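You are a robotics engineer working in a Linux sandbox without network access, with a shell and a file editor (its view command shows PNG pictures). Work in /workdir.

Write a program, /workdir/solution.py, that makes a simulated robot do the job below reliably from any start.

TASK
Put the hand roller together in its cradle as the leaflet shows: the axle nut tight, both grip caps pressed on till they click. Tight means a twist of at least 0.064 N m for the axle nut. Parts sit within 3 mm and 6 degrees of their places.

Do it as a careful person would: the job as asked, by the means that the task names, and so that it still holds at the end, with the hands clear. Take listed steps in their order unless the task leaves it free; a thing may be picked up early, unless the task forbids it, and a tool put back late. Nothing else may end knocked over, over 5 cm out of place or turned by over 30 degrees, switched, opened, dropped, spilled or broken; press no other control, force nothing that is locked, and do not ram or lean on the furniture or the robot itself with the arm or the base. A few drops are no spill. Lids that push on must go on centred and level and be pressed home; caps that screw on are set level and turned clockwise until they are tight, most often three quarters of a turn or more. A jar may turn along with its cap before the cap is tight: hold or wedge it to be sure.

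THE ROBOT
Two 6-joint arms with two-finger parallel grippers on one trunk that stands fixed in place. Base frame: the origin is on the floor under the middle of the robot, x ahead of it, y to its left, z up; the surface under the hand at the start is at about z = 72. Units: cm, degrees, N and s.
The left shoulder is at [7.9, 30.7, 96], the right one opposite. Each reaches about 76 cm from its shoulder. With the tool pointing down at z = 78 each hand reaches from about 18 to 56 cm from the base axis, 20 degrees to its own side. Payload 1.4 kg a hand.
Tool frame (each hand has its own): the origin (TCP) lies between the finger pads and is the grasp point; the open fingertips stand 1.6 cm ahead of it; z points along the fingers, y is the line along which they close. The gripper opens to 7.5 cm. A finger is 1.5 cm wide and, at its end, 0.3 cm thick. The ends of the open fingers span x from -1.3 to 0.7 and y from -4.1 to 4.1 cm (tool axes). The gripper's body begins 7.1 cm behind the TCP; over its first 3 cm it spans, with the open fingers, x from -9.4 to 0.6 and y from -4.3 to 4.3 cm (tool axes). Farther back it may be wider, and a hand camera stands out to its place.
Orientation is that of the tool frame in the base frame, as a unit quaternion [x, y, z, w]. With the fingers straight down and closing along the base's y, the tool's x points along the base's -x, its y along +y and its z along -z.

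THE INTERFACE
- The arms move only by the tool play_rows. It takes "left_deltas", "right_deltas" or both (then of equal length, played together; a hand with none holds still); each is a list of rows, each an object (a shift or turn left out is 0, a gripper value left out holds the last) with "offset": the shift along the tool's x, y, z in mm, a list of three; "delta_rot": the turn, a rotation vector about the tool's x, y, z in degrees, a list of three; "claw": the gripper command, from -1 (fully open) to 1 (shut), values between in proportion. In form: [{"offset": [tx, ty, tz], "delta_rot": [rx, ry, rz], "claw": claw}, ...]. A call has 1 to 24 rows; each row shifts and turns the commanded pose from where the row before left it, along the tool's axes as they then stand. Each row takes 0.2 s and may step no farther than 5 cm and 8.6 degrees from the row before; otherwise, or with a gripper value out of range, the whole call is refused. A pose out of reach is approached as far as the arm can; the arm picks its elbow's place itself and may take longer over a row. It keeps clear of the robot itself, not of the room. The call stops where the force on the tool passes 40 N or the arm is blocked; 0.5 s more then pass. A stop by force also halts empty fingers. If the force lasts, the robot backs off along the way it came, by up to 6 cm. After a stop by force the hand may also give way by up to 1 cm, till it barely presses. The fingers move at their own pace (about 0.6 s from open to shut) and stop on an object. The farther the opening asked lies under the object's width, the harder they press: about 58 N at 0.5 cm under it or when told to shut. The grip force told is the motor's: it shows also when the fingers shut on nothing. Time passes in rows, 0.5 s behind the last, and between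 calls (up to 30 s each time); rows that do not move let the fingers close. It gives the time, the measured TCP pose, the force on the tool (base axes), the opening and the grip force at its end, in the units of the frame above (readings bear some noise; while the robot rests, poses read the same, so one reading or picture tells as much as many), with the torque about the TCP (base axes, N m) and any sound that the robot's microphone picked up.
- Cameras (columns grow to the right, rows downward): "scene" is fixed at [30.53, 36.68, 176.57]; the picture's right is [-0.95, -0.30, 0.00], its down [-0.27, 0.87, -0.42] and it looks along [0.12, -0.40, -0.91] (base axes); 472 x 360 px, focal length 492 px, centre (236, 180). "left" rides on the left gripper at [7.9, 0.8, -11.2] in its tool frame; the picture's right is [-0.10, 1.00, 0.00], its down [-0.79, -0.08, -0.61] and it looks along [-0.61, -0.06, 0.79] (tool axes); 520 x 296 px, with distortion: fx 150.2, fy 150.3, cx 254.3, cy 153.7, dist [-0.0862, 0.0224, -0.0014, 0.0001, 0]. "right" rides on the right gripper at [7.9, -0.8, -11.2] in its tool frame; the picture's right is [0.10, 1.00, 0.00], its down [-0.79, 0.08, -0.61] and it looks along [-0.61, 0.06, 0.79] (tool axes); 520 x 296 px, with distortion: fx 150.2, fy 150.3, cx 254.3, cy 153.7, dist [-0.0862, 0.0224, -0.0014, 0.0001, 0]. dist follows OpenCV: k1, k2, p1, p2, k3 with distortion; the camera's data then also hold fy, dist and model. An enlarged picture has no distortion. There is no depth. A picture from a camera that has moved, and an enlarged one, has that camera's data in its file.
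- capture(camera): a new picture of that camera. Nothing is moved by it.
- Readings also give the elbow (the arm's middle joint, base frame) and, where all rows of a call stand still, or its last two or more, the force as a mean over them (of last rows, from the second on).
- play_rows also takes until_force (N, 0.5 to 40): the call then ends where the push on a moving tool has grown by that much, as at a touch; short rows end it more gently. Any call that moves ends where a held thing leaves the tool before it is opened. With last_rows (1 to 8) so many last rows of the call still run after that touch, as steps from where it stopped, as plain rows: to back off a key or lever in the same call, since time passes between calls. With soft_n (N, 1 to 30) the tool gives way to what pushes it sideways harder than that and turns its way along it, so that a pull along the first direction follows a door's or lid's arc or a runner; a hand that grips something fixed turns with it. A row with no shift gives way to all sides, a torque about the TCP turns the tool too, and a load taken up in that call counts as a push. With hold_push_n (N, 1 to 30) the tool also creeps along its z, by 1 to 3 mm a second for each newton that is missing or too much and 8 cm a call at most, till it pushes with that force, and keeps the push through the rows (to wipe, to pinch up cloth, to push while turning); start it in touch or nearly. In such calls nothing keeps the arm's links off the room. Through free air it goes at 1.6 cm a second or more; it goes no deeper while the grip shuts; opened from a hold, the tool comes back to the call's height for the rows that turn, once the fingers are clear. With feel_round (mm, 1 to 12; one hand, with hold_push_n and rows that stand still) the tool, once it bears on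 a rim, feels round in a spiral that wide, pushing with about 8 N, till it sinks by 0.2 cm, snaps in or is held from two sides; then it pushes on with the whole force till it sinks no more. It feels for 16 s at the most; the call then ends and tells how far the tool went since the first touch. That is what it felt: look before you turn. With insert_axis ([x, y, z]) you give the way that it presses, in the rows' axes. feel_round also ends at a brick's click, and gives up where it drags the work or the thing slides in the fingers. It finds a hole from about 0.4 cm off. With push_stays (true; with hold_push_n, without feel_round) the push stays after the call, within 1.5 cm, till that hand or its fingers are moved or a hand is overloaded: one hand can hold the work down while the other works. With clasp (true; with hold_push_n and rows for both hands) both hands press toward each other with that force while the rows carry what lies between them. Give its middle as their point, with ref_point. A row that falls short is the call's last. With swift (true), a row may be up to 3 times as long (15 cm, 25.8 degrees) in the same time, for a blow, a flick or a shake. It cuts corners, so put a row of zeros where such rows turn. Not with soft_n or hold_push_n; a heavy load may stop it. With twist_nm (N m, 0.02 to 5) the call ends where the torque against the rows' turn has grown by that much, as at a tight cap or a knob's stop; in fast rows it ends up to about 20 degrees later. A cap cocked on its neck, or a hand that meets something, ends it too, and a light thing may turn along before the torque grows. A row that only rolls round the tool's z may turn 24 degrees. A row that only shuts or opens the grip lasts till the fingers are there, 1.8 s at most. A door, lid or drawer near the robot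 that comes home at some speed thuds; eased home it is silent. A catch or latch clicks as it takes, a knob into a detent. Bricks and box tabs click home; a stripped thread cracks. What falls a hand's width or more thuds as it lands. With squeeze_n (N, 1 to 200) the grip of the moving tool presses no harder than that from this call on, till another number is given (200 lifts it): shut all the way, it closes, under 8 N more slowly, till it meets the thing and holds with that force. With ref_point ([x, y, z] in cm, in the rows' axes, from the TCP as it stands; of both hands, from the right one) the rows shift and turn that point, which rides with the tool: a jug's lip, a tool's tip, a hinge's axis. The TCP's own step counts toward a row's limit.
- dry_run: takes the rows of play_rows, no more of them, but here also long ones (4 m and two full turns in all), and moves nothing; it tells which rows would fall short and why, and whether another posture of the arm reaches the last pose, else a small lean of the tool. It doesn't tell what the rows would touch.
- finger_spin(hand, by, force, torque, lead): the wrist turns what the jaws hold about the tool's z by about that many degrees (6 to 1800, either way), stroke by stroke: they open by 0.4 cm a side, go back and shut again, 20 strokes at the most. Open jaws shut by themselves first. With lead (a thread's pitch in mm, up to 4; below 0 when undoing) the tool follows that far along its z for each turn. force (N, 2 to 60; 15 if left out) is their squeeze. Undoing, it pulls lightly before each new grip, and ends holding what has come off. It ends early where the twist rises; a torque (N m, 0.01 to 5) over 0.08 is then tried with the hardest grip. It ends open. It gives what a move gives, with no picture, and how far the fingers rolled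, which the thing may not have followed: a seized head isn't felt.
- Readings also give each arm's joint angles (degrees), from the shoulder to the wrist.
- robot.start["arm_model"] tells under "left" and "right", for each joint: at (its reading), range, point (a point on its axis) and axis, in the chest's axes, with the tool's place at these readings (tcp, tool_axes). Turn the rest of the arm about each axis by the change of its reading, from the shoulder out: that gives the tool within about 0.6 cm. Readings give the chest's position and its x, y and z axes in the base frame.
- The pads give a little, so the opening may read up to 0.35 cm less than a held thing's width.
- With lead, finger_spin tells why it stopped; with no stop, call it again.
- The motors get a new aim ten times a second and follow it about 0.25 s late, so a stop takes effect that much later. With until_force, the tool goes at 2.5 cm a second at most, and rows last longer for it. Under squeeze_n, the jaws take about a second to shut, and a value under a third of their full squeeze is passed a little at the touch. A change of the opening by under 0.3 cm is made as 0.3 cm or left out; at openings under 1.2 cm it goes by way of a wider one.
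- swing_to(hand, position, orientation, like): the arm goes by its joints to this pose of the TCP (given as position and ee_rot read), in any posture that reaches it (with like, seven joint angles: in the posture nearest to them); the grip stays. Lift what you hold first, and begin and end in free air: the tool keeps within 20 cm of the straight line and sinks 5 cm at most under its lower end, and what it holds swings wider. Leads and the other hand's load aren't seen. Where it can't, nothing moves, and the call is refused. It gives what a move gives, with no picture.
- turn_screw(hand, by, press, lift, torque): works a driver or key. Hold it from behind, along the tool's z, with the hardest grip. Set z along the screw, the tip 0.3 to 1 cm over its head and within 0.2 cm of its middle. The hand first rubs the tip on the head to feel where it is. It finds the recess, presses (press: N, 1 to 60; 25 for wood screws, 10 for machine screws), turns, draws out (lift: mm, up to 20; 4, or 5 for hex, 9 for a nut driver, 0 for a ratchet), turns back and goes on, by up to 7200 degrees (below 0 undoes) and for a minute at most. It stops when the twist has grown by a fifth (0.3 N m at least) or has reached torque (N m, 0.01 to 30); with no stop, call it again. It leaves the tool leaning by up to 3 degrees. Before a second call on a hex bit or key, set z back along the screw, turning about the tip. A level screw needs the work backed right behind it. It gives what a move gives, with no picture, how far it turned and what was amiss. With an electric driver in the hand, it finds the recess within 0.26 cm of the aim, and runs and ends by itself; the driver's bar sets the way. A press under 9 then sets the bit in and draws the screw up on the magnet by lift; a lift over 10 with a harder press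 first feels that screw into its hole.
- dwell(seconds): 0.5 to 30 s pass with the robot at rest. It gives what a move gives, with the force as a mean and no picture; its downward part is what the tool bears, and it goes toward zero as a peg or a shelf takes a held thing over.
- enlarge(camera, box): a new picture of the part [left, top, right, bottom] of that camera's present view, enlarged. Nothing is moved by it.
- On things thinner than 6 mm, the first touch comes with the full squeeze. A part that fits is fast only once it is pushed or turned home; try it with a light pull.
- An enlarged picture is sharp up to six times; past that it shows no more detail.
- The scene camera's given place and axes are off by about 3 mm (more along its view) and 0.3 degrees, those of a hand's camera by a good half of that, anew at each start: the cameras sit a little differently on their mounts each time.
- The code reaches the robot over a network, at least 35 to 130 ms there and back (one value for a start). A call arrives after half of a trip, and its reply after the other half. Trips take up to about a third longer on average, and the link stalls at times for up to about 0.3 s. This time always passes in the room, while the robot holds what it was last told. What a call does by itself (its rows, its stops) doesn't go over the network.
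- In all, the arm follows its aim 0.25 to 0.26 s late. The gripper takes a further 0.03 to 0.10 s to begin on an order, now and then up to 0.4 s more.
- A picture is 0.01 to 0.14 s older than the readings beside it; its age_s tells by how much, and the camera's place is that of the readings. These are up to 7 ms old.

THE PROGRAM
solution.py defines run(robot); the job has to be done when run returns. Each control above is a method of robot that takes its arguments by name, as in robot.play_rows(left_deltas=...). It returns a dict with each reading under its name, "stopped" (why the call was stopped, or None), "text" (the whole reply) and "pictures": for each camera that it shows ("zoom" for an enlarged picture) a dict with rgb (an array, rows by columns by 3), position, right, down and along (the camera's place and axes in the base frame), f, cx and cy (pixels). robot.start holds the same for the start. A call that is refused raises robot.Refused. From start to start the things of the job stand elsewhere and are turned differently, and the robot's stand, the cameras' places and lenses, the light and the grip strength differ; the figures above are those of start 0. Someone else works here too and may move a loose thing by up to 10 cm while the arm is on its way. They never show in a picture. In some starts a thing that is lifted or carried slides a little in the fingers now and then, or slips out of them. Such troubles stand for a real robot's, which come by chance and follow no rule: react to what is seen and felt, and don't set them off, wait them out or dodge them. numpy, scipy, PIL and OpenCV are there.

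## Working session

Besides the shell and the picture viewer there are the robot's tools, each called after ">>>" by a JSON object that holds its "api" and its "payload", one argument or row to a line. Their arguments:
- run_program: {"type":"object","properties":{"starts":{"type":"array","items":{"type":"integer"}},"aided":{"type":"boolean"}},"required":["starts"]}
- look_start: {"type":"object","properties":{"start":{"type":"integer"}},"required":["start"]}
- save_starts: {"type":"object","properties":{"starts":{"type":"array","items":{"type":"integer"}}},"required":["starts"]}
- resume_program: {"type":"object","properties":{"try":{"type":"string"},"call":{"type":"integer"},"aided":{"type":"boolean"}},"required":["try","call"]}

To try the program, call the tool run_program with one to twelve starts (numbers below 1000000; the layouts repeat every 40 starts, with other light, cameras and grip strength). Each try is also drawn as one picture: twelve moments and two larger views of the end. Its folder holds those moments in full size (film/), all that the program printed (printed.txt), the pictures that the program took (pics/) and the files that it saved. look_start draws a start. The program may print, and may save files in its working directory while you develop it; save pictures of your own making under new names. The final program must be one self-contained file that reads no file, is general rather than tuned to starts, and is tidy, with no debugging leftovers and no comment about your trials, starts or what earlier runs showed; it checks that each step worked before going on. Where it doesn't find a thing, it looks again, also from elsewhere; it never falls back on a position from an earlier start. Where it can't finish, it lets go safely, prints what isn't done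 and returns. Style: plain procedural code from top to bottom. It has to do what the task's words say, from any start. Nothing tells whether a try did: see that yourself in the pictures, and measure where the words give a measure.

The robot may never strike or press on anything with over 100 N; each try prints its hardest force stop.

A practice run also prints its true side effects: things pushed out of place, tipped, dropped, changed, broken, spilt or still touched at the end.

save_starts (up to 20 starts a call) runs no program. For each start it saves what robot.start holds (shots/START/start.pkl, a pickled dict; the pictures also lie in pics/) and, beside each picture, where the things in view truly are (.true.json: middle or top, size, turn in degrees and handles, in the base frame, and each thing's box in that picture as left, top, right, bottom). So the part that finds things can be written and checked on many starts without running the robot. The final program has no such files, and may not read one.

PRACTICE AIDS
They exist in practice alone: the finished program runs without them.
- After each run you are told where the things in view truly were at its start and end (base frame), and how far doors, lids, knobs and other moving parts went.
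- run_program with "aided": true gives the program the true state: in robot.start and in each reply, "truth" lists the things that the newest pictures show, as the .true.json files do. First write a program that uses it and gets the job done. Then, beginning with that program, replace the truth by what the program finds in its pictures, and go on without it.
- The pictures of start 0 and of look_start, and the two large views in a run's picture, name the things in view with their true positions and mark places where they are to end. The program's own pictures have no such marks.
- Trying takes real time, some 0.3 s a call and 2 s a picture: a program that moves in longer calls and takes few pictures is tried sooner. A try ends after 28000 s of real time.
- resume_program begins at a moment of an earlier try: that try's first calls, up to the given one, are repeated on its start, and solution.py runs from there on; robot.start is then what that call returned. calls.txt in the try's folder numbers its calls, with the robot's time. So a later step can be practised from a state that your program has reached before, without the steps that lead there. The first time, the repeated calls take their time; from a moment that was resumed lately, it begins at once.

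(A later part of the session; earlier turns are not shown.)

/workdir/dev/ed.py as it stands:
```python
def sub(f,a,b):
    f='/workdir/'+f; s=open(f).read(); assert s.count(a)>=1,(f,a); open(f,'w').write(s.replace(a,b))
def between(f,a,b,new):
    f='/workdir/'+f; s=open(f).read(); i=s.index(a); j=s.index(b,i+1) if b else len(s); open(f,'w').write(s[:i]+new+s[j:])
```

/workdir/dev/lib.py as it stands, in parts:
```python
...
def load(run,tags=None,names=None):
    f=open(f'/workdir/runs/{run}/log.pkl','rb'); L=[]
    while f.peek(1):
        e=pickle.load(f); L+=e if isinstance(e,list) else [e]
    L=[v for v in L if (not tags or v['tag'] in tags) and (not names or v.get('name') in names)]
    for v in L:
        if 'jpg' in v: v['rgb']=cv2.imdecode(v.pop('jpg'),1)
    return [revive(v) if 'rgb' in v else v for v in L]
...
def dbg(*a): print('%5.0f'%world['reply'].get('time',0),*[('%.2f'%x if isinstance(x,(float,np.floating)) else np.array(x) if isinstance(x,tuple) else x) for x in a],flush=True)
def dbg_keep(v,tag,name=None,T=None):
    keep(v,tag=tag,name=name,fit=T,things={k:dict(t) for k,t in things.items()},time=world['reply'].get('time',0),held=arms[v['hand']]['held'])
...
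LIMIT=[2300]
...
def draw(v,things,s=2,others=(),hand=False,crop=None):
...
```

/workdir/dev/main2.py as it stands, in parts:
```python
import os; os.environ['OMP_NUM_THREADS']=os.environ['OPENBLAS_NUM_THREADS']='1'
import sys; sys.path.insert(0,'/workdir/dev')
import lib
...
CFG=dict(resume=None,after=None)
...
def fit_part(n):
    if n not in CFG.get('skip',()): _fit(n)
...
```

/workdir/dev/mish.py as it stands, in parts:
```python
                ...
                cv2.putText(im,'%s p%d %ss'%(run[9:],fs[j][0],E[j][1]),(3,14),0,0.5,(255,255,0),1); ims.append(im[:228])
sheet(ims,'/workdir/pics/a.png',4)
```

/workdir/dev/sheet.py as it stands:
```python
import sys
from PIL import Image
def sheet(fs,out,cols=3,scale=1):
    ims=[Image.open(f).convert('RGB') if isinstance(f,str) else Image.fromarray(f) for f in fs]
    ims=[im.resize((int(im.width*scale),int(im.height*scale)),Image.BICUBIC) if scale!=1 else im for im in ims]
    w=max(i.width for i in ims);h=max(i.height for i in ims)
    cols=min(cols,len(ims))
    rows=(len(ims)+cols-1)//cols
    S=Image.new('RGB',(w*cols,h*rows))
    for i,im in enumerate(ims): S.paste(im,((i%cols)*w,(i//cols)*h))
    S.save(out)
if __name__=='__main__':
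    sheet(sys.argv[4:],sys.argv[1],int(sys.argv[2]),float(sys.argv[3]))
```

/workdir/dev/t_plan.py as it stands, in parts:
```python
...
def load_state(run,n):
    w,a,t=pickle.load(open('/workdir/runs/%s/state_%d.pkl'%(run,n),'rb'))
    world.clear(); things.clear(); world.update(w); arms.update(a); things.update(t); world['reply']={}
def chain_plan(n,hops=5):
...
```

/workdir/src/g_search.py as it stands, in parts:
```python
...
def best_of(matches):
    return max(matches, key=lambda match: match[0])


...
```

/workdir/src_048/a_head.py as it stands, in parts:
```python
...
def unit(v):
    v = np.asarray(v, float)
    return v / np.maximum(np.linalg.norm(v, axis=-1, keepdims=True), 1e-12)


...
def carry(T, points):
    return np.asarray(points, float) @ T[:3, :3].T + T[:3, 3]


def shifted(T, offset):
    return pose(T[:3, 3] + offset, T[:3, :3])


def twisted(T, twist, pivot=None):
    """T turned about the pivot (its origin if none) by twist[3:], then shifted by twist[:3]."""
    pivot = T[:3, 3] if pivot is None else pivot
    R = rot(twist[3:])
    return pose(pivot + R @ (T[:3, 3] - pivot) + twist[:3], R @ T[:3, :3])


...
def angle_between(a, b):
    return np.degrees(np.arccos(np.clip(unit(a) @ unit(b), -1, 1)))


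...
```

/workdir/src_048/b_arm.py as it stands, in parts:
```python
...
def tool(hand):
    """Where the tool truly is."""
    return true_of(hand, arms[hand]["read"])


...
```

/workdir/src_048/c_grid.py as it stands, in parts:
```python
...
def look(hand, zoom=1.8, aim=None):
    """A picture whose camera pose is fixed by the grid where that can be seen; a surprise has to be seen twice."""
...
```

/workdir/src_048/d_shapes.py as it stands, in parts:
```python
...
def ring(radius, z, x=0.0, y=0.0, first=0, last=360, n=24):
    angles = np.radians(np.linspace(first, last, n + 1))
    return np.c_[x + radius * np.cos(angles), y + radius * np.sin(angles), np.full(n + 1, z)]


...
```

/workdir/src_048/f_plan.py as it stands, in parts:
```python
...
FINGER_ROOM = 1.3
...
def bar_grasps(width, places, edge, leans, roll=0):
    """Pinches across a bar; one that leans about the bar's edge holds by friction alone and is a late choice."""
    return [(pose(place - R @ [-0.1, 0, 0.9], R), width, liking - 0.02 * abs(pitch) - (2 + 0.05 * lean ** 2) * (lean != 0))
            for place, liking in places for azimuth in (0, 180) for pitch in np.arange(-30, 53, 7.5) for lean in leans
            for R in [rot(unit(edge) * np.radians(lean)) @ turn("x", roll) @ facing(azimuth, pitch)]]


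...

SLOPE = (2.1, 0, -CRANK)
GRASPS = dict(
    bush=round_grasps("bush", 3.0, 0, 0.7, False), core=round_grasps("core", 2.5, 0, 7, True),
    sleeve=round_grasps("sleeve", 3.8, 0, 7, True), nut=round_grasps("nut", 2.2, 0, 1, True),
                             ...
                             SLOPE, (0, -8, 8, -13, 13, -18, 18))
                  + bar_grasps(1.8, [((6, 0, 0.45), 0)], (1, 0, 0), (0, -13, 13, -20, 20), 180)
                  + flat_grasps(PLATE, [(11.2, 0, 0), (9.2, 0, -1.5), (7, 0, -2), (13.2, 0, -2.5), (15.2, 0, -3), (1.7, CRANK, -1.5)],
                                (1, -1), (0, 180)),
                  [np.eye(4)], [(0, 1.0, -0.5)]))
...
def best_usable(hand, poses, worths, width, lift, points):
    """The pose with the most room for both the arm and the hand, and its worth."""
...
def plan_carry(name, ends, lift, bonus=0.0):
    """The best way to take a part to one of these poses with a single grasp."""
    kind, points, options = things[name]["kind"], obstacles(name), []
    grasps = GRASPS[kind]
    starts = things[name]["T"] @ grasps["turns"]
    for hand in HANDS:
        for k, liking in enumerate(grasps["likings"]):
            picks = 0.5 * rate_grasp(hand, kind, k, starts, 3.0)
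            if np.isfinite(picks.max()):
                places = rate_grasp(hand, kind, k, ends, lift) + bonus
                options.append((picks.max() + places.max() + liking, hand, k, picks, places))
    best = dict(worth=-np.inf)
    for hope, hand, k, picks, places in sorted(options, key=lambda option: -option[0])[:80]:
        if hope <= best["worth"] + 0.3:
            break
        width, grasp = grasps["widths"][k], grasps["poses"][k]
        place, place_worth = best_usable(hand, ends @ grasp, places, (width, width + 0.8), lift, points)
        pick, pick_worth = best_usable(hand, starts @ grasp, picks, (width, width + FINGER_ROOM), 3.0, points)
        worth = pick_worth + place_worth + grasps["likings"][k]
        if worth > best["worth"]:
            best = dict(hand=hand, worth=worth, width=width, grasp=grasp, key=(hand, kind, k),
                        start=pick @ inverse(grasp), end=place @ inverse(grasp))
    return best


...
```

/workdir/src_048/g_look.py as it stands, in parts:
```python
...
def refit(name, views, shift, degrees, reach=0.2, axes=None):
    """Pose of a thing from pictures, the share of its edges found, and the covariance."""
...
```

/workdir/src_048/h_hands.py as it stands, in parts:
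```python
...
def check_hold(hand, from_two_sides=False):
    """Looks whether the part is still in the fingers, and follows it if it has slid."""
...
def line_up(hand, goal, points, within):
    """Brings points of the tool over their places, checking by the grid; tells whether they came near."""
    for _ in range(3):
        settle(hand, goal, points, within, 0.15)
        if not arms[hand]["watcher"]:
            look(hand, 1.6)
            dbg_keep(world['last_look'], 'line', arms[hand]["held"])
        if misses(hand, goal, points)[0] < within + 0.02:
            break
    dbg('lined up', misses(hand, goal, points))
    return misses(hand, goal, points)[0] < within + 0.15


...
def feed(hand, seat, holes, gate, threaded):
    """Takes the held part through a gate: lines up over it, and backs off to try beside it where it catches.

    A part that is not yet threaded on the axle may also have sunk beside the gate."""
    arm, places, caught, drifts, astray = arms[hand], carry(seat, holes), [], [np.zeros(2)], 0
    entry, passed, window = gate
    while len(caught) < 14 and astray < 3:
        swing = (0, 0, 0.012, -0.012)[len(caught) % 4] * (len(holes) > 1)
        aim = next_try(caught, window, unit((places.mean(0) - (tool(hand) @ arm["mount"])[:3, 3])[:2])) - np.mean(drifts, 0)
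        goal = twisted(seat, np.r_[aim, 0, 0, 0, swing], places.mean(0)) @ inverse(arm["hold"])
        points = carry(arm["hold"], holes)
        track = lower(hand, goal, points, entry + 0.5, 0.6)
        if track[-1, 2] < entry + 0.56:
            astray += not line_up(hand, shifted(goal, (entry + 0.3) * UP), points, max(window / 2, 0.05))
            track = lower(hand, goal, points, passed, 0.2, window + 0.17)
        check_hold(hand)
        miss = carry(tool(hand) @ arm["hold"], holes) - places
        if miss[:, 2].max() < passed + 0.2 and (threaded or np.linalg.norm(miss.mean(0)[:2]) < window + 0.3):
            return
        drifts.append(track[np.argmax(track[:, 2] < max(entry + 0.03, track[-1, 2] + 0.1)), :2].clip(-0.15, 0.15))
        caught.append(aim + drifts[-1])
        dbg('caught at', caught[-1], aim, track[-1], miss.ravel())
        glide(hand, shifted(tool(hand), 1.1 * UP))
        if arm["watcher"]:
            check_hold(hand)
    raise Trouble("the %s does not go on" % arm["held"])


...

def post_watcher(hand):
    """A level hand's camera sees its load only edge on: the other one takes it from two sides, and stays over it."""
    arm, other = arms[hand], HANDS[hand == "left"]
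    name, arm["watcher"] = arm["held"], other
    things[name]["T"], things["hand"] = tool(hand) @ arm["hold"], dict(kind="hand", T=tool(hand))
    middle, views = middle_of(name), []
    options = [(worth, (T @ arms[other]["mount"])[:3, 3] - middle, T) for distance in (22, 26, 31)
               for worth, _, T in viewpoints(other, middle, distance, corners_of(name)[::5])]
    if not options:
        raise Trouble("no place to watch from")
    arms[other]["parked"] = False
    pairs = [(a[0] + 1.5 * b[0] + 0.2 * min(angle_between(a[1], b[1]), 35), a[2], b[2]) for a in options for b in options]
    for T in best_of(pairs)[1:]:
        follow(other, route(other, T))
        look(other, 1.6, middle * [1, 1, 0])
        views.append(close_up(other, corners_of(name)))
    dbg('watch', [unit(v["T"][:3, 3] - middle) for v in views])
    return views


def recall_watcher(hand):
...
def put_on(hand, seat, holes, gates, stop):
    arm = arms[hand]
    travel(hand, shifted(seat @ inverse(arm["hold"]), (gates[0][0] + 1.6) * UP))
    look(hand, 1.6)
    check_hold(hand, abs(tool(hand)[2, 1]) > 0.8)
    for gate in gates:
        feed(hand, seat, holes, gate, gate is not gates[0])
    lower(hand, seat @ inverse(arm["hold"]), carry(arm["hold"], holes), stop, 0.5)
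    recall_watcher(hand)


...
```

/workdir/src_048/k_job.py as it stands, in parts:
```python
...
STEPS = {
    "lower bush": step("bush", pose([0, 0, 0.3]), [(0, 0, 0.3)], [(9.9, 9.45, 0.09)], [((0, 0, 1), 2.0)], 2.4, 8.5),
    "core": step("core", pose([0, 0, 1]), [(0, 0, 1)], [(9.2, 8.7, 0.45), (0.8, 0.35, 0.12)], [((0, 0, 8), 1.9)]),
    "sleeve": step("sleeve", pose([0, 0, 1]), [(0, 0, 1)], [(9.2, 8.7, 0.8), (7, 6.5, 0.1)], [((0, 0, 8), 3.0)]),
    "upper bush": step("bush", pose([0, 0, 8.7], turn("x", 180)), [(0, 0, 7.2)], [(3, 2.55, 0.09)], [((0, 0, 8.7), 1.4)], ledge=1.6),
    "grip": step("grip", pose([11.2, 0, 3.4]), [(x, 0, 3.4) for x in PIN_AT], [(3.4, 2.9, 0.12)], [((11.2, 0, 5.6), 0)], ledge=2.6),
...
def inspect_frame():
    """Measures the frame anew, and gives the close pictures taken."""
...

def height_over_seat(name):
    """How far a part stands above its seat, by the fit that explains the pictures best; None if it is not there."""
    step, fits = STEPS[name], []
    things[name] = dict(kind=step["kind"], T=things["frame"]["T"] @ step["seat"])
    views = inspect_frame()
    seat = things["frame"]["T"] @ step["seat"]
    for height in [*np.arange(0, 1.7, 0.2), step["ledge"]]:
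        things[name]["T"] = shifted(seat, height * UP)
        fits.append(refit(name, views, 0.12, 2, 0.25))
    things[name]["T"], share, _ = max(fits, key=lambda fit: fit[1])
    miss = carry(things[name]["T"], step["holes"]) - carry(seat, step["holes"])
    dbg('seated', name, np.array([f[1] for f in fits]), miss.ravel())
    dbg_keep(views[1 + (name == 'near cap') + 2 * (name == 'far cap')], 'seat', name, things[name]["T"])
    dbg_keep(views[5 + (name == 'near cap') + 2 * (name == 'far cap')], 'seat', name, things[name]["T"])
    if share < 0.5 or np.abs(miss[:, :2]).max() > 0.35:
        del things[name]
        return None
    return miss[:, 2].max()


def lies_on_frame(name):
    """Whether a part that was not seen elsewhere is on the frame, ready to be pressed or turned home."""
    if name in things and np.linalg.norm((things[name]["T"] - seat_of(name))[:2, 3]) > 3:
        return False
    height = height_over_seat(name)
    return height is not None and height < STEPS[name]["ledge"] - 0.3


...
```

```bash
cd /workdir; cat > /tmp/e6.py <<'E'
import sys; sys.path.insert(0,'/workdir/dev')
from ed import *
f='src/f_plan.py'
sub(f,'''SLOPE = (2.1, 0, -CRANK)
''','''SLOPE = (2.1, 0, -CRANK)
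ALONG_ARM = [((x, 0, z + PLATE / 2), -5) for x, z in ((1.8, CRANK), (4, CRANK / 2), (8, 0), (11.5, 0), (15, 0))]
''')
sub(f,'''(0, -13, 13, -20, 20), 180)
''','''(0, -13, 13, -20, 20), 180)
                  + [grasp for roll in (0, 180) for grasp in bar_grasps(1.8, ALONG_ARM, (1, 0, 0), [0], roll)]
''')
f='src/k_job.py'
between(f,'def height_over_seat','def lies_on_frame','''def height_over_seat(name):
    """How far a part stands above its seat, by the fit that explains the pictures best; None if it is cocked or not there."""
    step, fits = STEPS[name], []
    things[name] = dict(kind=step["kind"], T=things["frame"]["T"] @ step["seat"])
    views = inspect_frame()
    seat = things["frame"]["T"] @ step["seat"]
    level = [shifted(seat, height * UP) for height in [*np.arange(0, 1.7, 0.2), step["ledge"]]]
    cocked = [twisted(seat, np.r_[0, 0, height, lean], carry(seat, step["holes"])[0] + 0.3 * UP)
              for height in (step["gates"][0][1], step["ledge"]) for lean in ring(0.3, 0, n=8)[1:]]
    for guesses in (level, cocked):
        for T in guesses if all(share < 0.65 for share, _ in fits) else []:
            things[name]["T"] = T
            fits.append(refit(name, views, 0.12, 2 if guesses is level else 6, 0.25)[1::-1])
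    share, T = best_of(fits)
    miss = carry(T, step["holes"]) - carry(seat, step["holes"])
    things[name]["T"] = T
    dbg('seated', name, np.array([f[0] for f in fits]), miss.ravel(), angle_between(T[:3, 2], seat[:3, 2]))
    dbg_keep(views[1 + (name == 'near cap') + 2 * (name == 'far cap')], 'seat', name, things[name]["T"])
    dbg_keep(views[5 + (name == 'near cap') + 2 * (name == 'far cap')], 'seat', name, things[name]["T"])
    if share < 0.5 or np.abs(miss[:, :2]).max() > 0.35:
        del things[name]
        return None
    return None if angle_between(T[:3, 2], seat[:3, 2]) > 12 and miss[:, 2].max() > 0.3 else miss[:, 2].max()


''')
E
python3 /tmp/e6.py; cd dev; cat > /tmp/t.py <<'E'
import sys; sys.path.insert(0,'/workdir/dev')
from t_plan import *
import lib
load_state('048_start23',1106); world['failures']=[]; things.update(pickle.load(open('/tmp/perch_arm.pkl','rb')))
for a in arms.values(): a['held']=None
chain_plan('arm')
load_state('048_start25',1020)
for t0,t1 in ((1285,1295),(1300,1310)):
    V=[v for v in load('048_start25',['seat'],['near cap']) if t0<v['time']<t1]
    things.update(V[0]['things']); lib.inspect_frame=lambda: V; lib.dbg_keep=lambda *a:None
    class L(list):
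        def __getitem__(s,i): return None
    lib.inspect_frame=lambda: L(V)
    print(height_over_seat('near cap'),'near cap' in things)
world['failures']=[]
for a in arms.values(): a['held']=None
chain_plan('near cap')
for t0,t1 in ((1595,1605),(1610,1620)):
    V=[v for v in load('048_start49',['seat'],['near cap']) if t0<v['time']<t1]; things.update(V[0]['things'])
    print(height_over_seat('near cap'),'near cap' in things)
E
timeout 500 python3 /tmp/t.py
```

```text
  arm NONE 43.7s
    0 seated near cap [0.28 0.25 0.44 0.32 0.34 0.3  0.25 0.23 0.17 0.   0.4  0.47 0.69 0.56 0.39 0.4  0.31 0.28 0.   0.   0.   0.   0.   0.   0.   0.  ] [-0.03 -0.01  0.43] 24.26
None True
    0 seated near cap [0.28 0.27 0.36 0.29 0.29 0.18 0.18 0.11 0.15 0.   0.38 0.51 0.86 0.5  0.37 0.29 0.19 0.23 0.   0.   0.   0.   0.   0.   0.   0.  ] [-0.   -0.01  0.42] 25.90
None True
  near cap 0.9s left -2.3 30 [ 5.51 -1.86  6.02] tilt 0.2 yaw 0.2 
    0 seated near cap [0.35 0.28 0.13 0.23 0.27 0.28 0.2  0.2  0.13 0.   0.24 0.26 0.15 0.18 0.18 0.19 0.21 0.18 0.   0.   0.   0.   0.   0.   0.   0.  ] [-0.23  0.11  0.02] 10.33
None False
    0 seated near cap [0.13 0.18 0.16 0.08 0.15 0.17 0.27 0.39 0.31 0.   0.18 0.13 0.13 0.12 0.15 0.12 0.14 0.17 0.   0.   0.   0.   0.   0.   0.   0.  ] [0.23 0.01 1.38] 4.29
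None False
```

```bash
cd /workdir; cat > /tmp/e7.py <<'E'
import sys; sys.path.insert(0,'/workdir/dev')
from ed import *
f='src/f_plan.py'
sub(f,'''key=lambda option: -option[0])[:80]:''','''key=lambda option: -option[0]):''')
sub(f,'''        place, place_worth = best_usable(hand, ends @ grasp, places, (width, width + 0.8), lift, points)
        pick, pick_worth = best_usable(hand, starts @ grasp, picks, (width, width + FINGER_ROOM), 3.0, points)
''','''        pick, pick_worth = best_usable(hand, starts @ grasp, picks, (width, width + FINGER_ROOM), 3.0, points)
        if pick_worth == -np.inf:
            continue
        place, place_worth = best_usable(hand, ends @ grasp, places, (width, width + 0.8), lift, points)
''')
f='src/h_hands.py'
sub(f,'''    arm, places, caught, drifts, astray = arms[hand], carry(seat, holes), [], [np.zeros(2)], 0
    entry, passed, window = gate
    while len(caught) < 14 and astray < 3:
''','''    arm, places, caught, drifts, astray = arms[hand], carry(seat, holes), [], [np.zeros(2)], 0
    entry, passed, window = gate
    for count in range(17):
        if astray == 3:
            break
        if count == 3 and watch_from_side(hand):
            caught = []
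''')
sub(f,'''        if not arms[hand]["watcher"]:
            look(hand, 1.6)''','''        if not is_level(hand):
            look(hand, 1.6)''')
sub(f,'''    check_hold(hand, abs(tool(hand)[2, 1]) > 0.8)''','''    check_hold(hand, is_level(hand))''')
sub(f,'''def post_watcher(hand):
    """A level hand's camera sees its load only edge on: the other one takes it from two sides, and stays over it."""
''','''def is_level(hand):
    return abs(tool(hand)[2, 1]) > 0.8


def watch_from_side(hand):
    """A hand's own camera judges the depth of a long load poorly: calls in the other one, and tells whether it came."""
    if arms[hand]["watcher"] or np.ptp(SHAPES[things[arms[hand]["held"]]["kind"]]["corners"], axis=0).max() < 5:
        return False
    try:
        check_hold(hand, True)
    except Trouble:
        recall_watcher(hand)
    return arms[hand]["watcher"] is not None


def post_watcher(hand):
    """The other hand's camera takes the held part from two sides, and stays where it sees it slide between the fingers."""
''')
sub(f,'''    pairs = [(a[0] + 1.5 * b[0] + 0.2 * min(angle_between(a[1], b[1]), 35), a[2], b[2]) for a in options for b in options]
''','''    across = tool(hand)[:3, 1] * (not is_level(hand))
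    pairs = [(a[0] + 1.5 * b[0] + 0.2 * min(angle_between(a[1], b[1]), 35) + 5 * abs(unit(b[1]) @ across), a[2], b[2])
             for a in options for b in options]
''')
E
python3 /tmp/e7.py; cd dev; cat > /tmp/t.py <<'E'
import sys; sys.path.insert(0,'/workdir/dev')
from t_plan import *
import lib
load_state('048_start23',1106); world['failures']=[]; things.update(pickle.load(open('/tmp/perch_arm.pkl','rb')))
for a in arms.values(): a['held']=None
chain_plan('arm')
E
timeout 500 python3 /tmp/t.py; grep -n "def restore" -A22 lib.py; grep -n "def checkpoint" -A10 lib.py; grep CHECKPOINT ../runs/048_start{67,69,23,25}/printed.txt | grep -E "sleeve|arm|near"
```

```text
  arm 18.6s right -14.9 850 [-15.83  25.52   3.09] tilt 116.3 yaw -15.0 RELAY
  arm 0.6s left -1.6 867 [5.55 5.93 6.69] tilt 0.4 yaw -90.2 
90:def restore(robot,run,n):
91-    w,a,t=pickle.load(open('/workdir/runs/%s/state_%d.pkl'%(run,n),'rb'))
92-    world.update(w); arms.update(a); things.update(t); world['robot']=Counted(robot,n); world['reply']={}
93-    world['mishaps']=(Trouble,ValueError,robot.Refused)
94-    for a in arms.values(): a.setdefault('watcher',None); a.setdefault('ahead',np.zeros(3))
95-    take_in(robot.start)
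96-def dbg_frame(hand):
97-    n=arms[hand]['held']; things[n]['T']=tool(hand)@arms[hand]['hold']; C=corners_of(n)
98-    v=close_up(hand,np.r_[C,C-2*UP]); F=things['frame']['T']
99-    G,s,_=fit_shape([v],SHAPES['frame'],F,spread_of((0.15,.15,.05),0.01),others_than('frame','fixtures'),0.25); dbg_keep(v,'gate','frame',G)
100-    return 'frame seen %s %.2f'%((G-F)[:3,3]*10,s)
101-def dbg_ahead(hand):
102-    if np.linalg.norm(arms[hand]['ahead'])>1.4: dbg('AHEAD',hand,arms[hand]['ahead'],arms[hand]['force'])
87:def checkpoint(tag):
88-    n=world['robot'].n
89-    pickle.dump(({k:v for k,v in world.items() if k not in('robot','reply','views','last_look','mishaps')},arms,things),open('state_%d.pkl'%n,'wb')); dbg('CHECKPOINT',tag,n)
90-def restore(robot,run,n):
91-    w,a,t=pickle.load(open('/workdir/runs/%s/state_%d.pkl'%(run,n),'rb'))
92-    world.update(w); arms.update(a); things.update(t); world['robot']=Counted(robot,n); world['reply']={}
93-    world['mishaps']=(Trouble,ValueError,robot.Refused)
94-    for a in arms.values(): a.setdefault('watcher',None); a.setdefault('ahead',np.zeros(3))
95-    take_in(robot.start)
96-def dbg_frame(hand):
97-    n=arms[hand]['held']; things[n]['T']=tool(hand)@arms[hand]['hold']; C=corners_of(n)
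../runs/048_start67/printed.txt:  283 CHECKPOINT sleeve 219
../runs/048_start67/printed.txt:  637 CHECKPOINT sleeve 638
../runs/048_start67/printed.txt: 1387 CHECKPOINT arm 1381
../runs/048_start67/printed.txt: 2083 CHECKPOINT near cap 1851
../runs/048_start69/printed.txt:  249 CHECKPOINT sleeve 202
../runs/048_start69/printed.txt:  498 CHECKPOINT sleeve 508
../runs/048_start69/printed.txt:  837 CHECKPOINT arm 850
../runs/048_start69/printed.txt: 1618 CHECKPOINT near cap 1334
../runs/048_start23/printed.txt:  288 CHECKPOINT sleeve 231
../runs/048_start23/printed.txt:  315 CHECKPOINT sleeve 251
../runs/048_start23/printed.txt:  693 CHECKPOINT sleeve 631
../runs/048_start23/printed.txt: 1251 CHECKPOINT arm 1081
../runs/048_start23/printed.txt: 1288 CHECKPOINT arm 1106
../runs/048_start23/printed.txt: 1505 CHECKPOINT arm 1212
../runs/048_start23/printed.txt: 1758 CHECKPOINT arm 1321
../runs/048_start23/printed.txt: 1991 CHECKPOINT arm 1426
../runs/048_start23/printed.txt: 2247 CHECKPOINT arm 1535
../runs/048_start23/printed.txt: 2481 CHECKPOINT arm 1641
../runs/048_start25/printed.txt:  266 CHECKPOINT sleeve 231
../runs/048_start25/printed.txt:  523 CHECKPOINT arm 481
../runs/048_start25/printed.txt: 1098 CHECKPOINT near cap 802
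../runs/048_start25/printed.txt: 1291 CHECKPOINT near cap 1020
../runs/048_start25/printed.txt: 1422 CHECKPOINT near cap 1135
../runs/048_start25/printed.txt: 1515 CHECKPOINT near cap 1233
../runs/048_start25/printed.txt: 1754 CHECKPOINT near cap 1429
../runs/048_start25/printed.txt: 1996 CHECKPOINT near cap 1622
../runs/048_start25/printed.txt: 2343 CHECKPOINT near cap 1871
```

```bash
cd /workdir; grep -n -E "things|others_than" src/c_grid.py src/b_arm.py; grep -n "^def look" -A32 src/c_grid.py; cat > solution.py <<'E'
import sys; sys.path.insert(0,'/workdir/dev')
from main2 import *
LIMIT[0]=3600
CFG['resume']=('048_start67',219)
CFG['after']=lambda: lib.fit_part('sleeve')
E
```

```text
180:def look(hand, zoom=1.8, aim=None):
181-    """A picture whose camera pose is fixed by the grid where that can be seen; a surprise has to be seen twice."""
182-    expected, zooms = tool(hand) @ arms[hand]["mount"], [zoom, 1.25]
183-    for count in range(7):
184-        view = dict(snap(hand, zooms[0], aim), fixed=False)
185-        fit = grid_fix(view)
186-        if fit is None:
187-            dbg_unfixed(view)
188-            zooms.reverse()
189-            if count > 2:
190-                break
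191-        else:
192-            surprise, expected = twist_between(expected, fit[0], view["tool"][:3, 3]), fit[0]
193-            if np.linalg.norm(surprise[:3]) < 0.3 and np.linalg.norm(surprise[3:]) < np.radians(0.6):
194-                dbg_look(view, fit)
195-                learn_from(view, fit)
196-                break
197-            dbg('surprise', hand, count, surprise * [10, 10, 10, 57, 57, 57])
198-        take_in(world["robot"].dwell(seconds=0.8))
199-    return view
200-
201-
202-def mat_middle(view, T):
203-    """Where the mat's middle lies, to whole grid cells, going by its outline."""
204-    height, width = view["teal"].shape
205-    pixels = np.mgrid[2:width:4, 2:height:4].reshape(2, -1).T
206-    pixels = pixels[unit(rays(dict(view, T=T), pixels))[:, 2] < -0.25]
207-    beyond = view["T"][:3, 3] + 30 * unit(rays(view, pixels))
208-    pixels = pixels[~hidden_by(hand_solids(view["width"])[:5], view["tool"], beyond, view["T"][:3, 3], 0.4)]
209-    points = on_plane(dict(view, T=T), pixels, 0)[:, :2]
210-    vote = np.where(view["teal"][pixels[:, 1], pixels[:, 0]], 1.0, -0.4)
211-    seen = points[vote > 0]
212-    guess = 2 * np.round(np.median(seen, 0) / 2)
```

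>>> {"api": "resume_program", "payload": {
  "try": "048_start67",
  "call": 219
}}

```text
start 67: the program ran to its end; ended at 1794 s after 1438 calls; force stops 0; side effects: br lower tipped; picture: runs/049_start67/film.png
truly, at the start (base frame, cm): nylon bush middle [27.4, 11.1, 73.3], turned 103.0 degrees; roller core middle [46.1, 18.6, 76.1], turned 131.0 degrees; rubber sleeve middle [40.4, -6.5, 76.1], turned -137.0 degrees; nylon bush middle [46.0, 32.0, 73.3], turned 90.0 degrees; wooden grip middle [44.0, -22.9, 73.7], turned 111.0 degrees; side arm middle [40.5, 16.4, 74.3], turned -81.0 degrees; axle nut middle [25.7, -11.0, 73.0], turned -165.0 degrees; grip cap middle [30.7, -14.3, 73.2], turned 46.0 degrees; grip cap middle [36.2, -26.9, 73.2], turned 113.0 degrees; roller frame middle [48.0, 6.3, 77.7], turned -90.0 degrees; project board middle [42.5, 8.0, 74.3], turned -90.0 degrees
truly, at the end (base frame, cm): nylon bush middle [46.6, 14.2, 74.3], turned 72.0 degrees; roller core middle [42.9, 15.1, 74.1], turned -106.0 degrees; rubber sleeve middle [52.0, 13.5, 74.6], turned -106.0 degrees; nylon bush middle [46.0, 32.0, 73.3], turned 90.0 degrees; wooden grip middle [44.0, -22.9, 73.7], turned 111.0 degrees; side arm middle [40.5, 16.4, 74.3], turned -81.0 degrees; axle nut middle [25.6, -11.0, 73.0], turned -162.0 degrees; grip cap middle [30.7, -14.3, 73.2], turned 45.0 degrees; grip cap middle [36.2, -26.9, 73.2], turned 113.0 degrees; roller frame middle [41.1, 7.5, 73.6], turned -102.0 degrees; project board middle [42.5, 8.0, 74.3], turned -90.0 degrees; hand roller leaflet middle [75.0, 11.9, 85.3], turned -84.0 degrees
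could not be fitted" % name)
lib.Trouble: the sleeve could not be fitted
REAL 1703 CPU 218 MEM 343
```

```bash
cd /workdir; grep -v -E " low |AHEAD|lined up|^\s*$" runs/049_start67/printed.txt | cut -c1-170 | head -120
```

```text
  283 CHECKPOINT sleeve 219
  290 surprise left 0 [ 1.78  1.91 -1.41  0.63 -0.15 -0.22]
  291 closely sleeve 0.92 [ -2.11 -14.53  -0.02] tilt 0.2 yaw 1.8 -> [ -2.11 -14.53   0.  ] tilt 0.0 yaw 1.8
  291 PLAN sleeve True left -0.44 [ 0. -0. -1.] [ 0.   -0.01 -1.  ] [5.56 6.01 8.07]
  297 surprise left 0 [-2.47  4.01 -1.88  0.53 -0.03  0.04]
  299 hover sleeve 0.93 [-0.12 -0.13  0.01 -0.05  0.02 -0.  ]
  313 at grasp [ 0.51  0.06 -0.23  0.03 -0.02 -0.01] [-5.2  4.9  0.4]
  316 shut 3.54 1.90 [ 0.  -1.3 -0.2]
  316 in fingers 0.65 [-0.41 -0.61  0.52  0.09  0.01 -0.  ] [ 0.19 -0.14 -0.57]
  318 hold 41 0.82 [ 0.9  -0.04 -1.53] [ 0.18 -0.41  0.  ] 3.54
  326 surprise left 0 [-3.58  1.39  0.39  0.03  0.12  0.01]
  328 hold 88 0.72 [ 0.56  0.03 -0.52] [0.06 0.32 0.  ] 3.54
  340 hold 88 0.69 [ 0.32  0.02 -0.3 ] [-0.01  0.17  0.  ] 3.69
  358 hold 88 0.60 [ 1.03  0.12 -6.34] [-0.16  6.    0.01] 3.66
  358 caught at [ 0.03 -0.15] [0. 0.] [ 0.   -0.2   6.54] [-0.1  -0.65  7.19]
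  386 hold 88 0.60 [ 0.48  0.19 -0.86] [-0.6   0.75  0.09] 3.66
  386 caught at [-0.01  0.09] [-0.01  0.1 ] [ 0.03 -0.11  7.1 ] [-0.06 -0.11  7.18]
  409 hold 88 0.68 [-1.04  0.03  0.09] [-0.05 -0.91  0.02] 3.69
  409 caught at [0.04 0.06] [-0.01  0.03] [ 0.09 -0.08  7.13] [0.1  0.12 7.13]
  428 hold 88 0.64 [ 1.93 -0.24 -1.12] [0.25 4.32 0.  ] 3.66
  428 caught at [-0.15 -0.09] [-0.06 -0.01] [-0.    0.02  7.04] [-0.11 -0.45  7.15]
  450 hold 88 0.68 [ 0.14 -0.07 -0.71] [-0.03 -0.04  0.01] 3.66
  450 caught at [-0.05 -0.03] [-0.02  0.  ] [ 0.01 -0.06  7.18] [-0.01 -0.08  7.25]
  479 hold 88 0.69 [-0.51  0.16  0.14] [-0.58 -0.35  0.11] 3.69
  479 caught at [0.18 0.15] [ 0.07 -0.  ] [0.14 0.01 7.15] [0.17 0.09 7.14]
  494 hold 88 0.66 [ 0.14  0.29 -0.51] [-0.37  0.52  0.14] 3.69
  494 caught at [0.07 0.04] [ 0.05 -0.03] [ 0.08 -0.05  7.08] [ 0.06 -0.12  7.13]
  501 hold 88 0.70 [-0.73 -0.21  0.11] [ 0.09 -1.45  0.02] 3.69
  501 caught at [-0.04 -0.14] [-0.01 -0.08] [ 0.04 -0.02  7.14] [0.08 0.06 7.14]
  523 hold 88 0.62 [ 1.57 -0.03 -1.04] [ 0.42  3.17 -0.06] 3.66
  523 caught at [0.16 0.21] [0.01 0.21] [0.24 0.06 7.13] [ 0.21 -0.09  7.22]
  548 hold 88 0.70 [ 0.27  0.04 -0.23] [ 0.15  0.8  -0.05] 3.66
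  548 caught at [0.04 0.01] [ 0.04 -0.05] [0.07 0.06 7.2 ] [ 0.1  -0.07  7.21]
  566 hold 88 0.74 [-1.01 -0.18 -0.31] [-0.31  0.31  0.07] 3.69
  566 caught at [0.01 0.2 ] [-0.02  0.2 ] [0.09 0.05 7.04] [0.08 0.33 7.09]
  588 hold 88 0.65 [-0.29  0.15 -2.38] [ 0.62 12.7  -0.23] 3.66
  588 caught at [-0.21  0.04] [-0.14  0.06] [ 0.19 -0.04  6.54] [-0.08 -0.77  6.87]
  614 hold 83 0.78 [-0.61  0.13  0.52] [-0.17  0.17  0.08] 3.66
  614 caught at [ 0.04 -0.02] [ 0.08 -0.08] [-0.02  0.    6.98] [ 0.05 -0.    6.96]
  632 hold 88 0.75 [-0.07  0.05 -0.63] [ 0.07  3.28 -0.03] 3.66
  632 caught at [-0.04  0.08] [-0.11  0.1 ] [-0.05 -0.    6.84] [-0.2  -0.12  6.91]
  642 hold 85 0.77 [-0.45  0.01 -0.3 ] [-0.17 -2.3   0.12] 3.66
  642 caught at [-0.12 -0.09] [-0.09 -0.24] [0.05 0.02 6.85] [-0.03 -0.06  6.9 ]
  667 hold 88 0.64 [-1.82 -0.17 -0.91] [  0.31 -13.46  -0.1 ] 3.66
  696 surprise left 0 [ 0.31 -3.09  0.14  0.04 -0.14  0.07]
  698 frame 0.79 [5.5  5.96 0.06] tilt 0.5 yaw -89.8
  698 seated sleeve [0.11 0.12 0.13 0.12 0.09 0.11 0.12 0.11 0.09 0.   0.12 0.17 0.11 0.14 0.08 0.08 0.11 0.17 0.   0.   0.   0.   0.   0.   0.   0.  ] [-0.01  0.25  8.77
Trying again: the sleeve is not down on its seat
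  698 CHECKPOINT sleeve 711
  708 frame 0.41 [5.48 5.97 0.01] tilt 0.1 yaw -90.0
  714 surprise left 0 [ 0.41 -2.99  0.41 -0.03 -0.08  0.12]
  716 frame 0.20 [ 5.55  5.98 -0.02] tilt 0.3 yaw -90.0
  724 frame 0.23 [5.47 5.97 0.08] tilt 0.3 yaw -90.2
  724 seated sleeve [0.13 0.13 0.15 0.16 0.14 0.15 0.14 0.12 0.11 0.   0.11 0.12 0.13 0.19 0.06 0.11 0.08 0.08 0.   0.   0.   0.   0.   0.   0.   0.  ] [ 0.3  -0.07  8.64
  733 frame 0.21 [5.49 5.95 0.07] tilt 0.2 yaw -90.1
  739 frame 0.21 [ 5.54  5.99 -0.01] tilt 0.1 yaw -90.0
  745 surprise left 0 [-0.19 -2.99  0.71  0.03  0.02  0.08]
  747 frame 0.20 [5.48 5.96 0.04] tilt 0.3 yaw -90.0
Trying again: the frame is not seen in its cradle
  747 CHECKPOINT sleeve 789
  758 frame 0.23 [5.47 5.96 0.08] tilt 0.4 yaw -90.1
  764 surprise left 0 [-0.1  -3.02 -0.11  0.04  0.03  0.05]
  766 frame 0.20 [ 5.53  5.98 -0.02] tilt 0.1 yaw -90.0
  774 frame 0.23 [5.44 5.99 0.11] tilt 0.3 yaw -90.1
  774 seated sleeve [0.13 0.13 0.15 0.15 0.16 0.17 0.18 0.15 0.14 0.   0.16 0.12 0.11 0.23 0.08 0.11 0.1  0.12 0.   0.   0.   0.   0.   0.   0.   0.  ] [-0.13 -0.12  8.83
  782 frame 0.21 [5.47 5.97 0.09] tilt 0.2 yaw -90.1
  788 frame 0.21 [ 5.53  6.05 -0.02] tilt 0.1 yaw -90.0
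  795 frame 0.21 [5.48 5.95 0.05] tilt 0.4 yaw -90.0
Trying again: the frame is not seen in its cradle
  795 CHECKPOINT sleeve 866
  806 frame 0.22 [5.47 5.93 0.08] tilt 0.3 yaw -90.1
  813 surprise left 0 [ 0.   -3.28  0.04  0.1   0.06  0.1 ]
  815 frame 0.22 [ 5.54  6.01 -0.03] tilt 0.1 yaw -90.0
  823 frame 0.23 [5.41 5.98 0.13] tilt 0.6 yaw -90.1
  823 seated sleeve [0.12 0.14 0.13 0.15 0.18 0.17 0.19 0.13 0.12 0.   0.13 0.14 0.15 0.19 0.07 0.12 0.09 0.1  0.   0.   0.   0.   0.   0.   0.   0.  ] [-0.1   0.04  8.78
  832 frame 0.21 [5.48 5.97 0.08] tilt 0.4 yaw -90.1
  838 frame 0.21 [5.47 6.04 0.06] tilt 0.4 yaw -90.0
  844 frame 0.24 [5.49 5.93 0.03] tilt 0.3 yaw -90.1
  852 surprise left 0 [ 2.53 -0.55  0.23 -0.65 -0.62  0.07]
  858 surprise left 0 [ 1.72 -0.43 -1.39 -0.63 -0.61  0.06]
  904 search sleeve 0.88 [-9.73 10.4   1.9 ] tilt 89.9 yaw 65.6
  904 search grip 0.91 [  1.46 -30.93  -0.04] tilt 0.7 yaw 111.0
  904 search arm 0.83 [-3.32 16.01  0.02] tilt 0.2 yaw -80.7
  904 search upper bush 0.92 [ 3.48 23.99  1.51] tilt 177.6 yaw 2.9
  904 search nut 0.91 [-16.66 -19.01  -0.12] tilt 27.6 yaw 0.1
  904 search near cap 0.98 [ -6.32 -34.93  -0.  ] tilt 0.5 yaw -0.3
  904 search far cap 0.93 [-11.81 -22.31   0.02] tilt 1.1 yaw 1.3
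  926 surprise left 0 [-2.39  2.73  0.18 -0.01  0.21  0.15]
  927 closely sleeve 0.91 [-9.72 10.4   1.87] tilt 90.0 yaw 65.6 -> [-9.72 10.4   1.88] tilt 90.0 yaw 65.6
  927 PLAN sleeve True left -1.85 [ 0.39 -0.34 -0.85] [ 0.   -0.87 -0.5 ] [5.56 5.99 1.11]
  932 hover sleeve 0.85 [-0.12 -0.05  0.36 -0.   -0.01 -0.01]
  937 at grasp [ 0.06  0.01 -0.59 -0.01  0.03  0.01] [0.6 0.9 1.1]
  940 shut 3.63 2.40 [-0.5  0.5 -0.1]
  940 in fingers 0.84 [-0.75  0.2   0.02  0.03  0.06  0.13] [-5.03 -0.06  3.56]
  942 hold 88 0.36 [ 8.73  0.4  15.26] [-0.05 21.52 -0.07] 3.18
  950 hold 88 0.40 [2.37 0.52 5.78] [-1.1  18.2  -1.45] 3.30
Trying again: the sleeve has shifted too far in the fingers
  950 CHECKPOINT sleeve 1002
  980 frame 0.22 [5.49 5.95 0.08] tilt 0.3 yaw -90.2
  986 frame 0.22 [5.51 6.07 0.05] tilt 0.5 yaw -90.2
  993 frame 0.21 [5.45 5.94 0.06] tilt 0.2 yaw -90.0
  998 surprise left 0 [-1.89 -2.7   0.69 -0.28  0.05  0.33]
 1003 closely sleeve -0.87 [-12.41  15.85   0.26] tilt 14.0 yaw 72.0 -> [-12.41  15.85   0.26] tilt 14.0 yaw 72.0
 1003 search sleeve 0.97 [-12.88  12.04  -0.02] tilt 0.1 yaw -0.6
 1010 surprise left 0 [-0.8  -3.62  1.27 -0.22  0.01  0.12]
 1012 closely sleeve 0.93 [-12.89  12.04  -0.01] tilt 0.2 yaw 4.7 -> [-12.88  12.04   0.  ] tilt 0.0 yaw 4.7
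 1012 PLAN sleeve True left -0.51 [-0.12  0.06 -0.99] [ 0.06  0.11 -0.99] [5.56 6.01 8.11]
 1018 hover sleeve 0.82 [-0.29 -0.05  0.12  0.02  0.06 -0.  ]
 1024 at grasp [ 0.08 -0.11  0.35  0.03  0.    0.01] [0.9 0.4 1. ]
 1026 shut 3.54 2.70 [-0.2  0.2 -0.7]
 1026 in fingers 0.70 [-1.35 -0.85  0.66  0.04 -0.09 -0.  ] [ 0.18 -0.17 -0.55]
 1028 hold 88 0.75 [ 0.99  0.13 -1.64] [ 0.24 -0.2   0.03] 3.54
 1035 surprise left 0 [-2.29 -3.62 -1.09 -0.27  0.25  0.05]
 1036 hold 77 0.78 [ 0.17  0.02 -0.24] [0.13 0.09 0.02] 3.54
 1045 hold 83 0.77 [ 0.08  0.   -0.23] [ 0.13 -0.06  0.02] 3.54
 1062 hold 83 0.77 [ 0.15  0.01 -0.41] [ 0.13 -0.09  0.02] 3.54
 1090 frame 0.22 [5.49 5.95 0.07] tilt 0.4 yaw -90.2
 1097 frame 0.21 [ 5.52  5.97 -0.02] tilt 0.1 yaw -90.0
 1106 frame 0.24 [5.46 5.99 0.09] tilt 0.3 yaw -90.1
 1106 seated sleeve [0.13 0.14 0.13 0.12 0.14 0.13 0.12 0.16 0.12 0.   0.14 0.24 0.11 0.23 0.09 0.09 0.12 0.14 0.   0.   0.   0.   0.   0.   0.   0.  ] [0.06 0.23 8.89] 1
```

```bash
cd /workdir; f=$(ls shots/*/pics/*scene.true.json | head -1); python3 -c "
import json,sys
d=json.load(open('$f'))
for t in (d if isinstance(d,list) else d['things']):
    if 'sleeve' in t['name'] or 'core' in t['name']: print(t)
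"; grep -v -E "AHEAD|lined up|^\s*$" runs/049_start67/printed.txt | awk '$1>=640 && $1<=700' | cut -c1-130 | tail -32; cd dev; cat > /tmp/v.py <<'E'
import sys; sys.path.insert(0,'/workdir/dev')
from lib import *
ims=[]
L=load('049_start67',['hold','two','seat','line'])
for t in (358,588,642,667): 
    v=min([v for v in L if v['tag']=='hold'],key=lambda v:abs(v['time']-t)); im=draw(v,[('sleeve',v['fit']),('core',v['things']['core']['T'])],s=1); cv2.putText(im,'%.0f'%(v['time']),(3,12),0,0.45,(255,255,0)); ims.append(im)
ims+=[v['rgb'] for v in L if v['tag'] in('two','seat') and 690<v['time']<720][:5]
sheet(ims,'/workdir/pics/a.png',3)
E
python3 /tmp/v.py
```

```text
{'name': 'roller core', 'centre': [40.7, 21.5, 76.1], 'size': [2.5, 2.5, 7.0], 'yaw': 45.0, 'tilt': 0, 'foot_top_z': [72.6, 79.6], 'box': [204, 299, 218, 318]}
{'name': 'rubber sleeve', 'centre': [47.7, -2.5, 76.1], 'size': [3.8, 3.8, 7.0], 'yaw': 124.0, 'tilt': 0, 'foot_top_z': [72.6, 79.6], 'box': [206, 179, 224, 207]}
  642    low 6.85 lag 0.72 [0.53 0.2 ] [1.5 0.4 3.5] 3.66
  642 hold 85 0.77 [-0.45  0.01 -0.3 ] [-0.17 -2.3   0.12] 3.66
  642 caught at [-0.12 -0.09] [-0.09 -0.24] [0.05 0.02 6.85] [-0.03 -0.06  6.9 ]
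  660    low 7.33 lag -0.36 [0.96 0.47] [ 7.6 -3.7  0.4] 3.66
  661    low 7.21 lag 0.00 [-0.15  0.43] [0.8 1.1 0.2] 3.66
  662    low 7.01 lag 0.00 [-0.94  1.33] [1.1 0.1 1.7] 3.66
  662    low 6.97 lag 0.16 [-1.36  0.92] [-4.2  3.7  2. ] 3.66
  663    low 6.98 lag 0.37 [-0.86  0.3 ] [-1.   0.3  2. ] 3.66
  664    low 6.91 lag 0.50 [-0.03 -0.15] [ 1.7 -1.2  2.7] 3.66
  665    low 6.89 lag 0.67 [ 1.66 -1.01] [ 1.2 -1.4  3.5] 3.66
  666    low 6.57 lag 0.30 [ 1.74 -0.76] [-2.3  1.3  1.1] 3.66
  667    low 6.56 lag 0.44 [ 2.16 -0.63] [-1.1  0.4  2.2] 3.66
  667    low 6.40 lag 0.30 [ 1.9  -0.51] [ 1.9 -2.4  3.9] 3.66
  667 hold 88 0.64 [-1.82 -0.17 -0.91] [  0.31 -13.46  -0.1 ] 3.66
  670    low 6.35 lag 0.00 [ 1.99 -0.39] [-1.9 -0.6  4.1] 3.66
  671    low 5.96 lag 0.10 [ 2.39 -2.78] [-5.7  0.6  3.8] 3.66
  672    low 5.63 lag 0.28 [ 2.04 -3.42] [-8.1  1.8  4.2] 3.66
  672    low 5.41 lag 0.26 [ 2.85 -3.82] [ 8.9 -5.9  5.5] 3.66
  673    low 5.18 lag 0.23 [ 2.21 -2.78] [ 2.5 -2.7  4.2] 3.66
  674    low 4.82 lag 0.30 [ 2.35 -2.77] [ 2.5 -1.7  5.4] 3.66
  675    low 4.54 lag 0.22 [ 2.15 -2.37] [ 6.  -4.6  5.5] 3.66
  676    low 4.36 lag 0.30 [ 2.46 -1.77] [-0.1 -1.6  6.2] 3.66
  676    low 4.14 lag 0.28 [ 2.51 -1.61] [ 0.3 -1.3  6.1] 3.66
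  677    low 4.03 lag 0.30 [ 2.35 -1.  ] [-1.8 -0.3  5.7] 3.66
  678    low 3.91 lag 0.30 [ 2.27 -0.87] [-0.1 -1.9  5.8] 3.66
  679    low 3.71 lag 0.30 [ 2.22 -0.85] [ 0.2 -1.9  4.9] 3.66
  680    low 3.50 lag 0.29 [ 2.53 -0.46] [ 2.1 -2.9  6.5] 3.66
  680    low 3.40 lag 0.30 [ 2.2  -0.42] [ 1.7 -1.6  9.2] 3.66
  696 surprise left 0 [ 0.31 -3.09  0.14  0.04 -0.14  0.07]
  698 frame 0.79 [5.5  5.96 0.06] tilt 0.5 yaw -89.8
  698 seated sleeve [0.11 0.12 0.13 0.12 0.09 0.11 0.12 0.11 0.09 0.   0.12 0.17 0.11 0.14 0.08 0.08 0.11 0.17 0.   0.   0.   0.  
  698 CHECKPOINT sleeve 711
```

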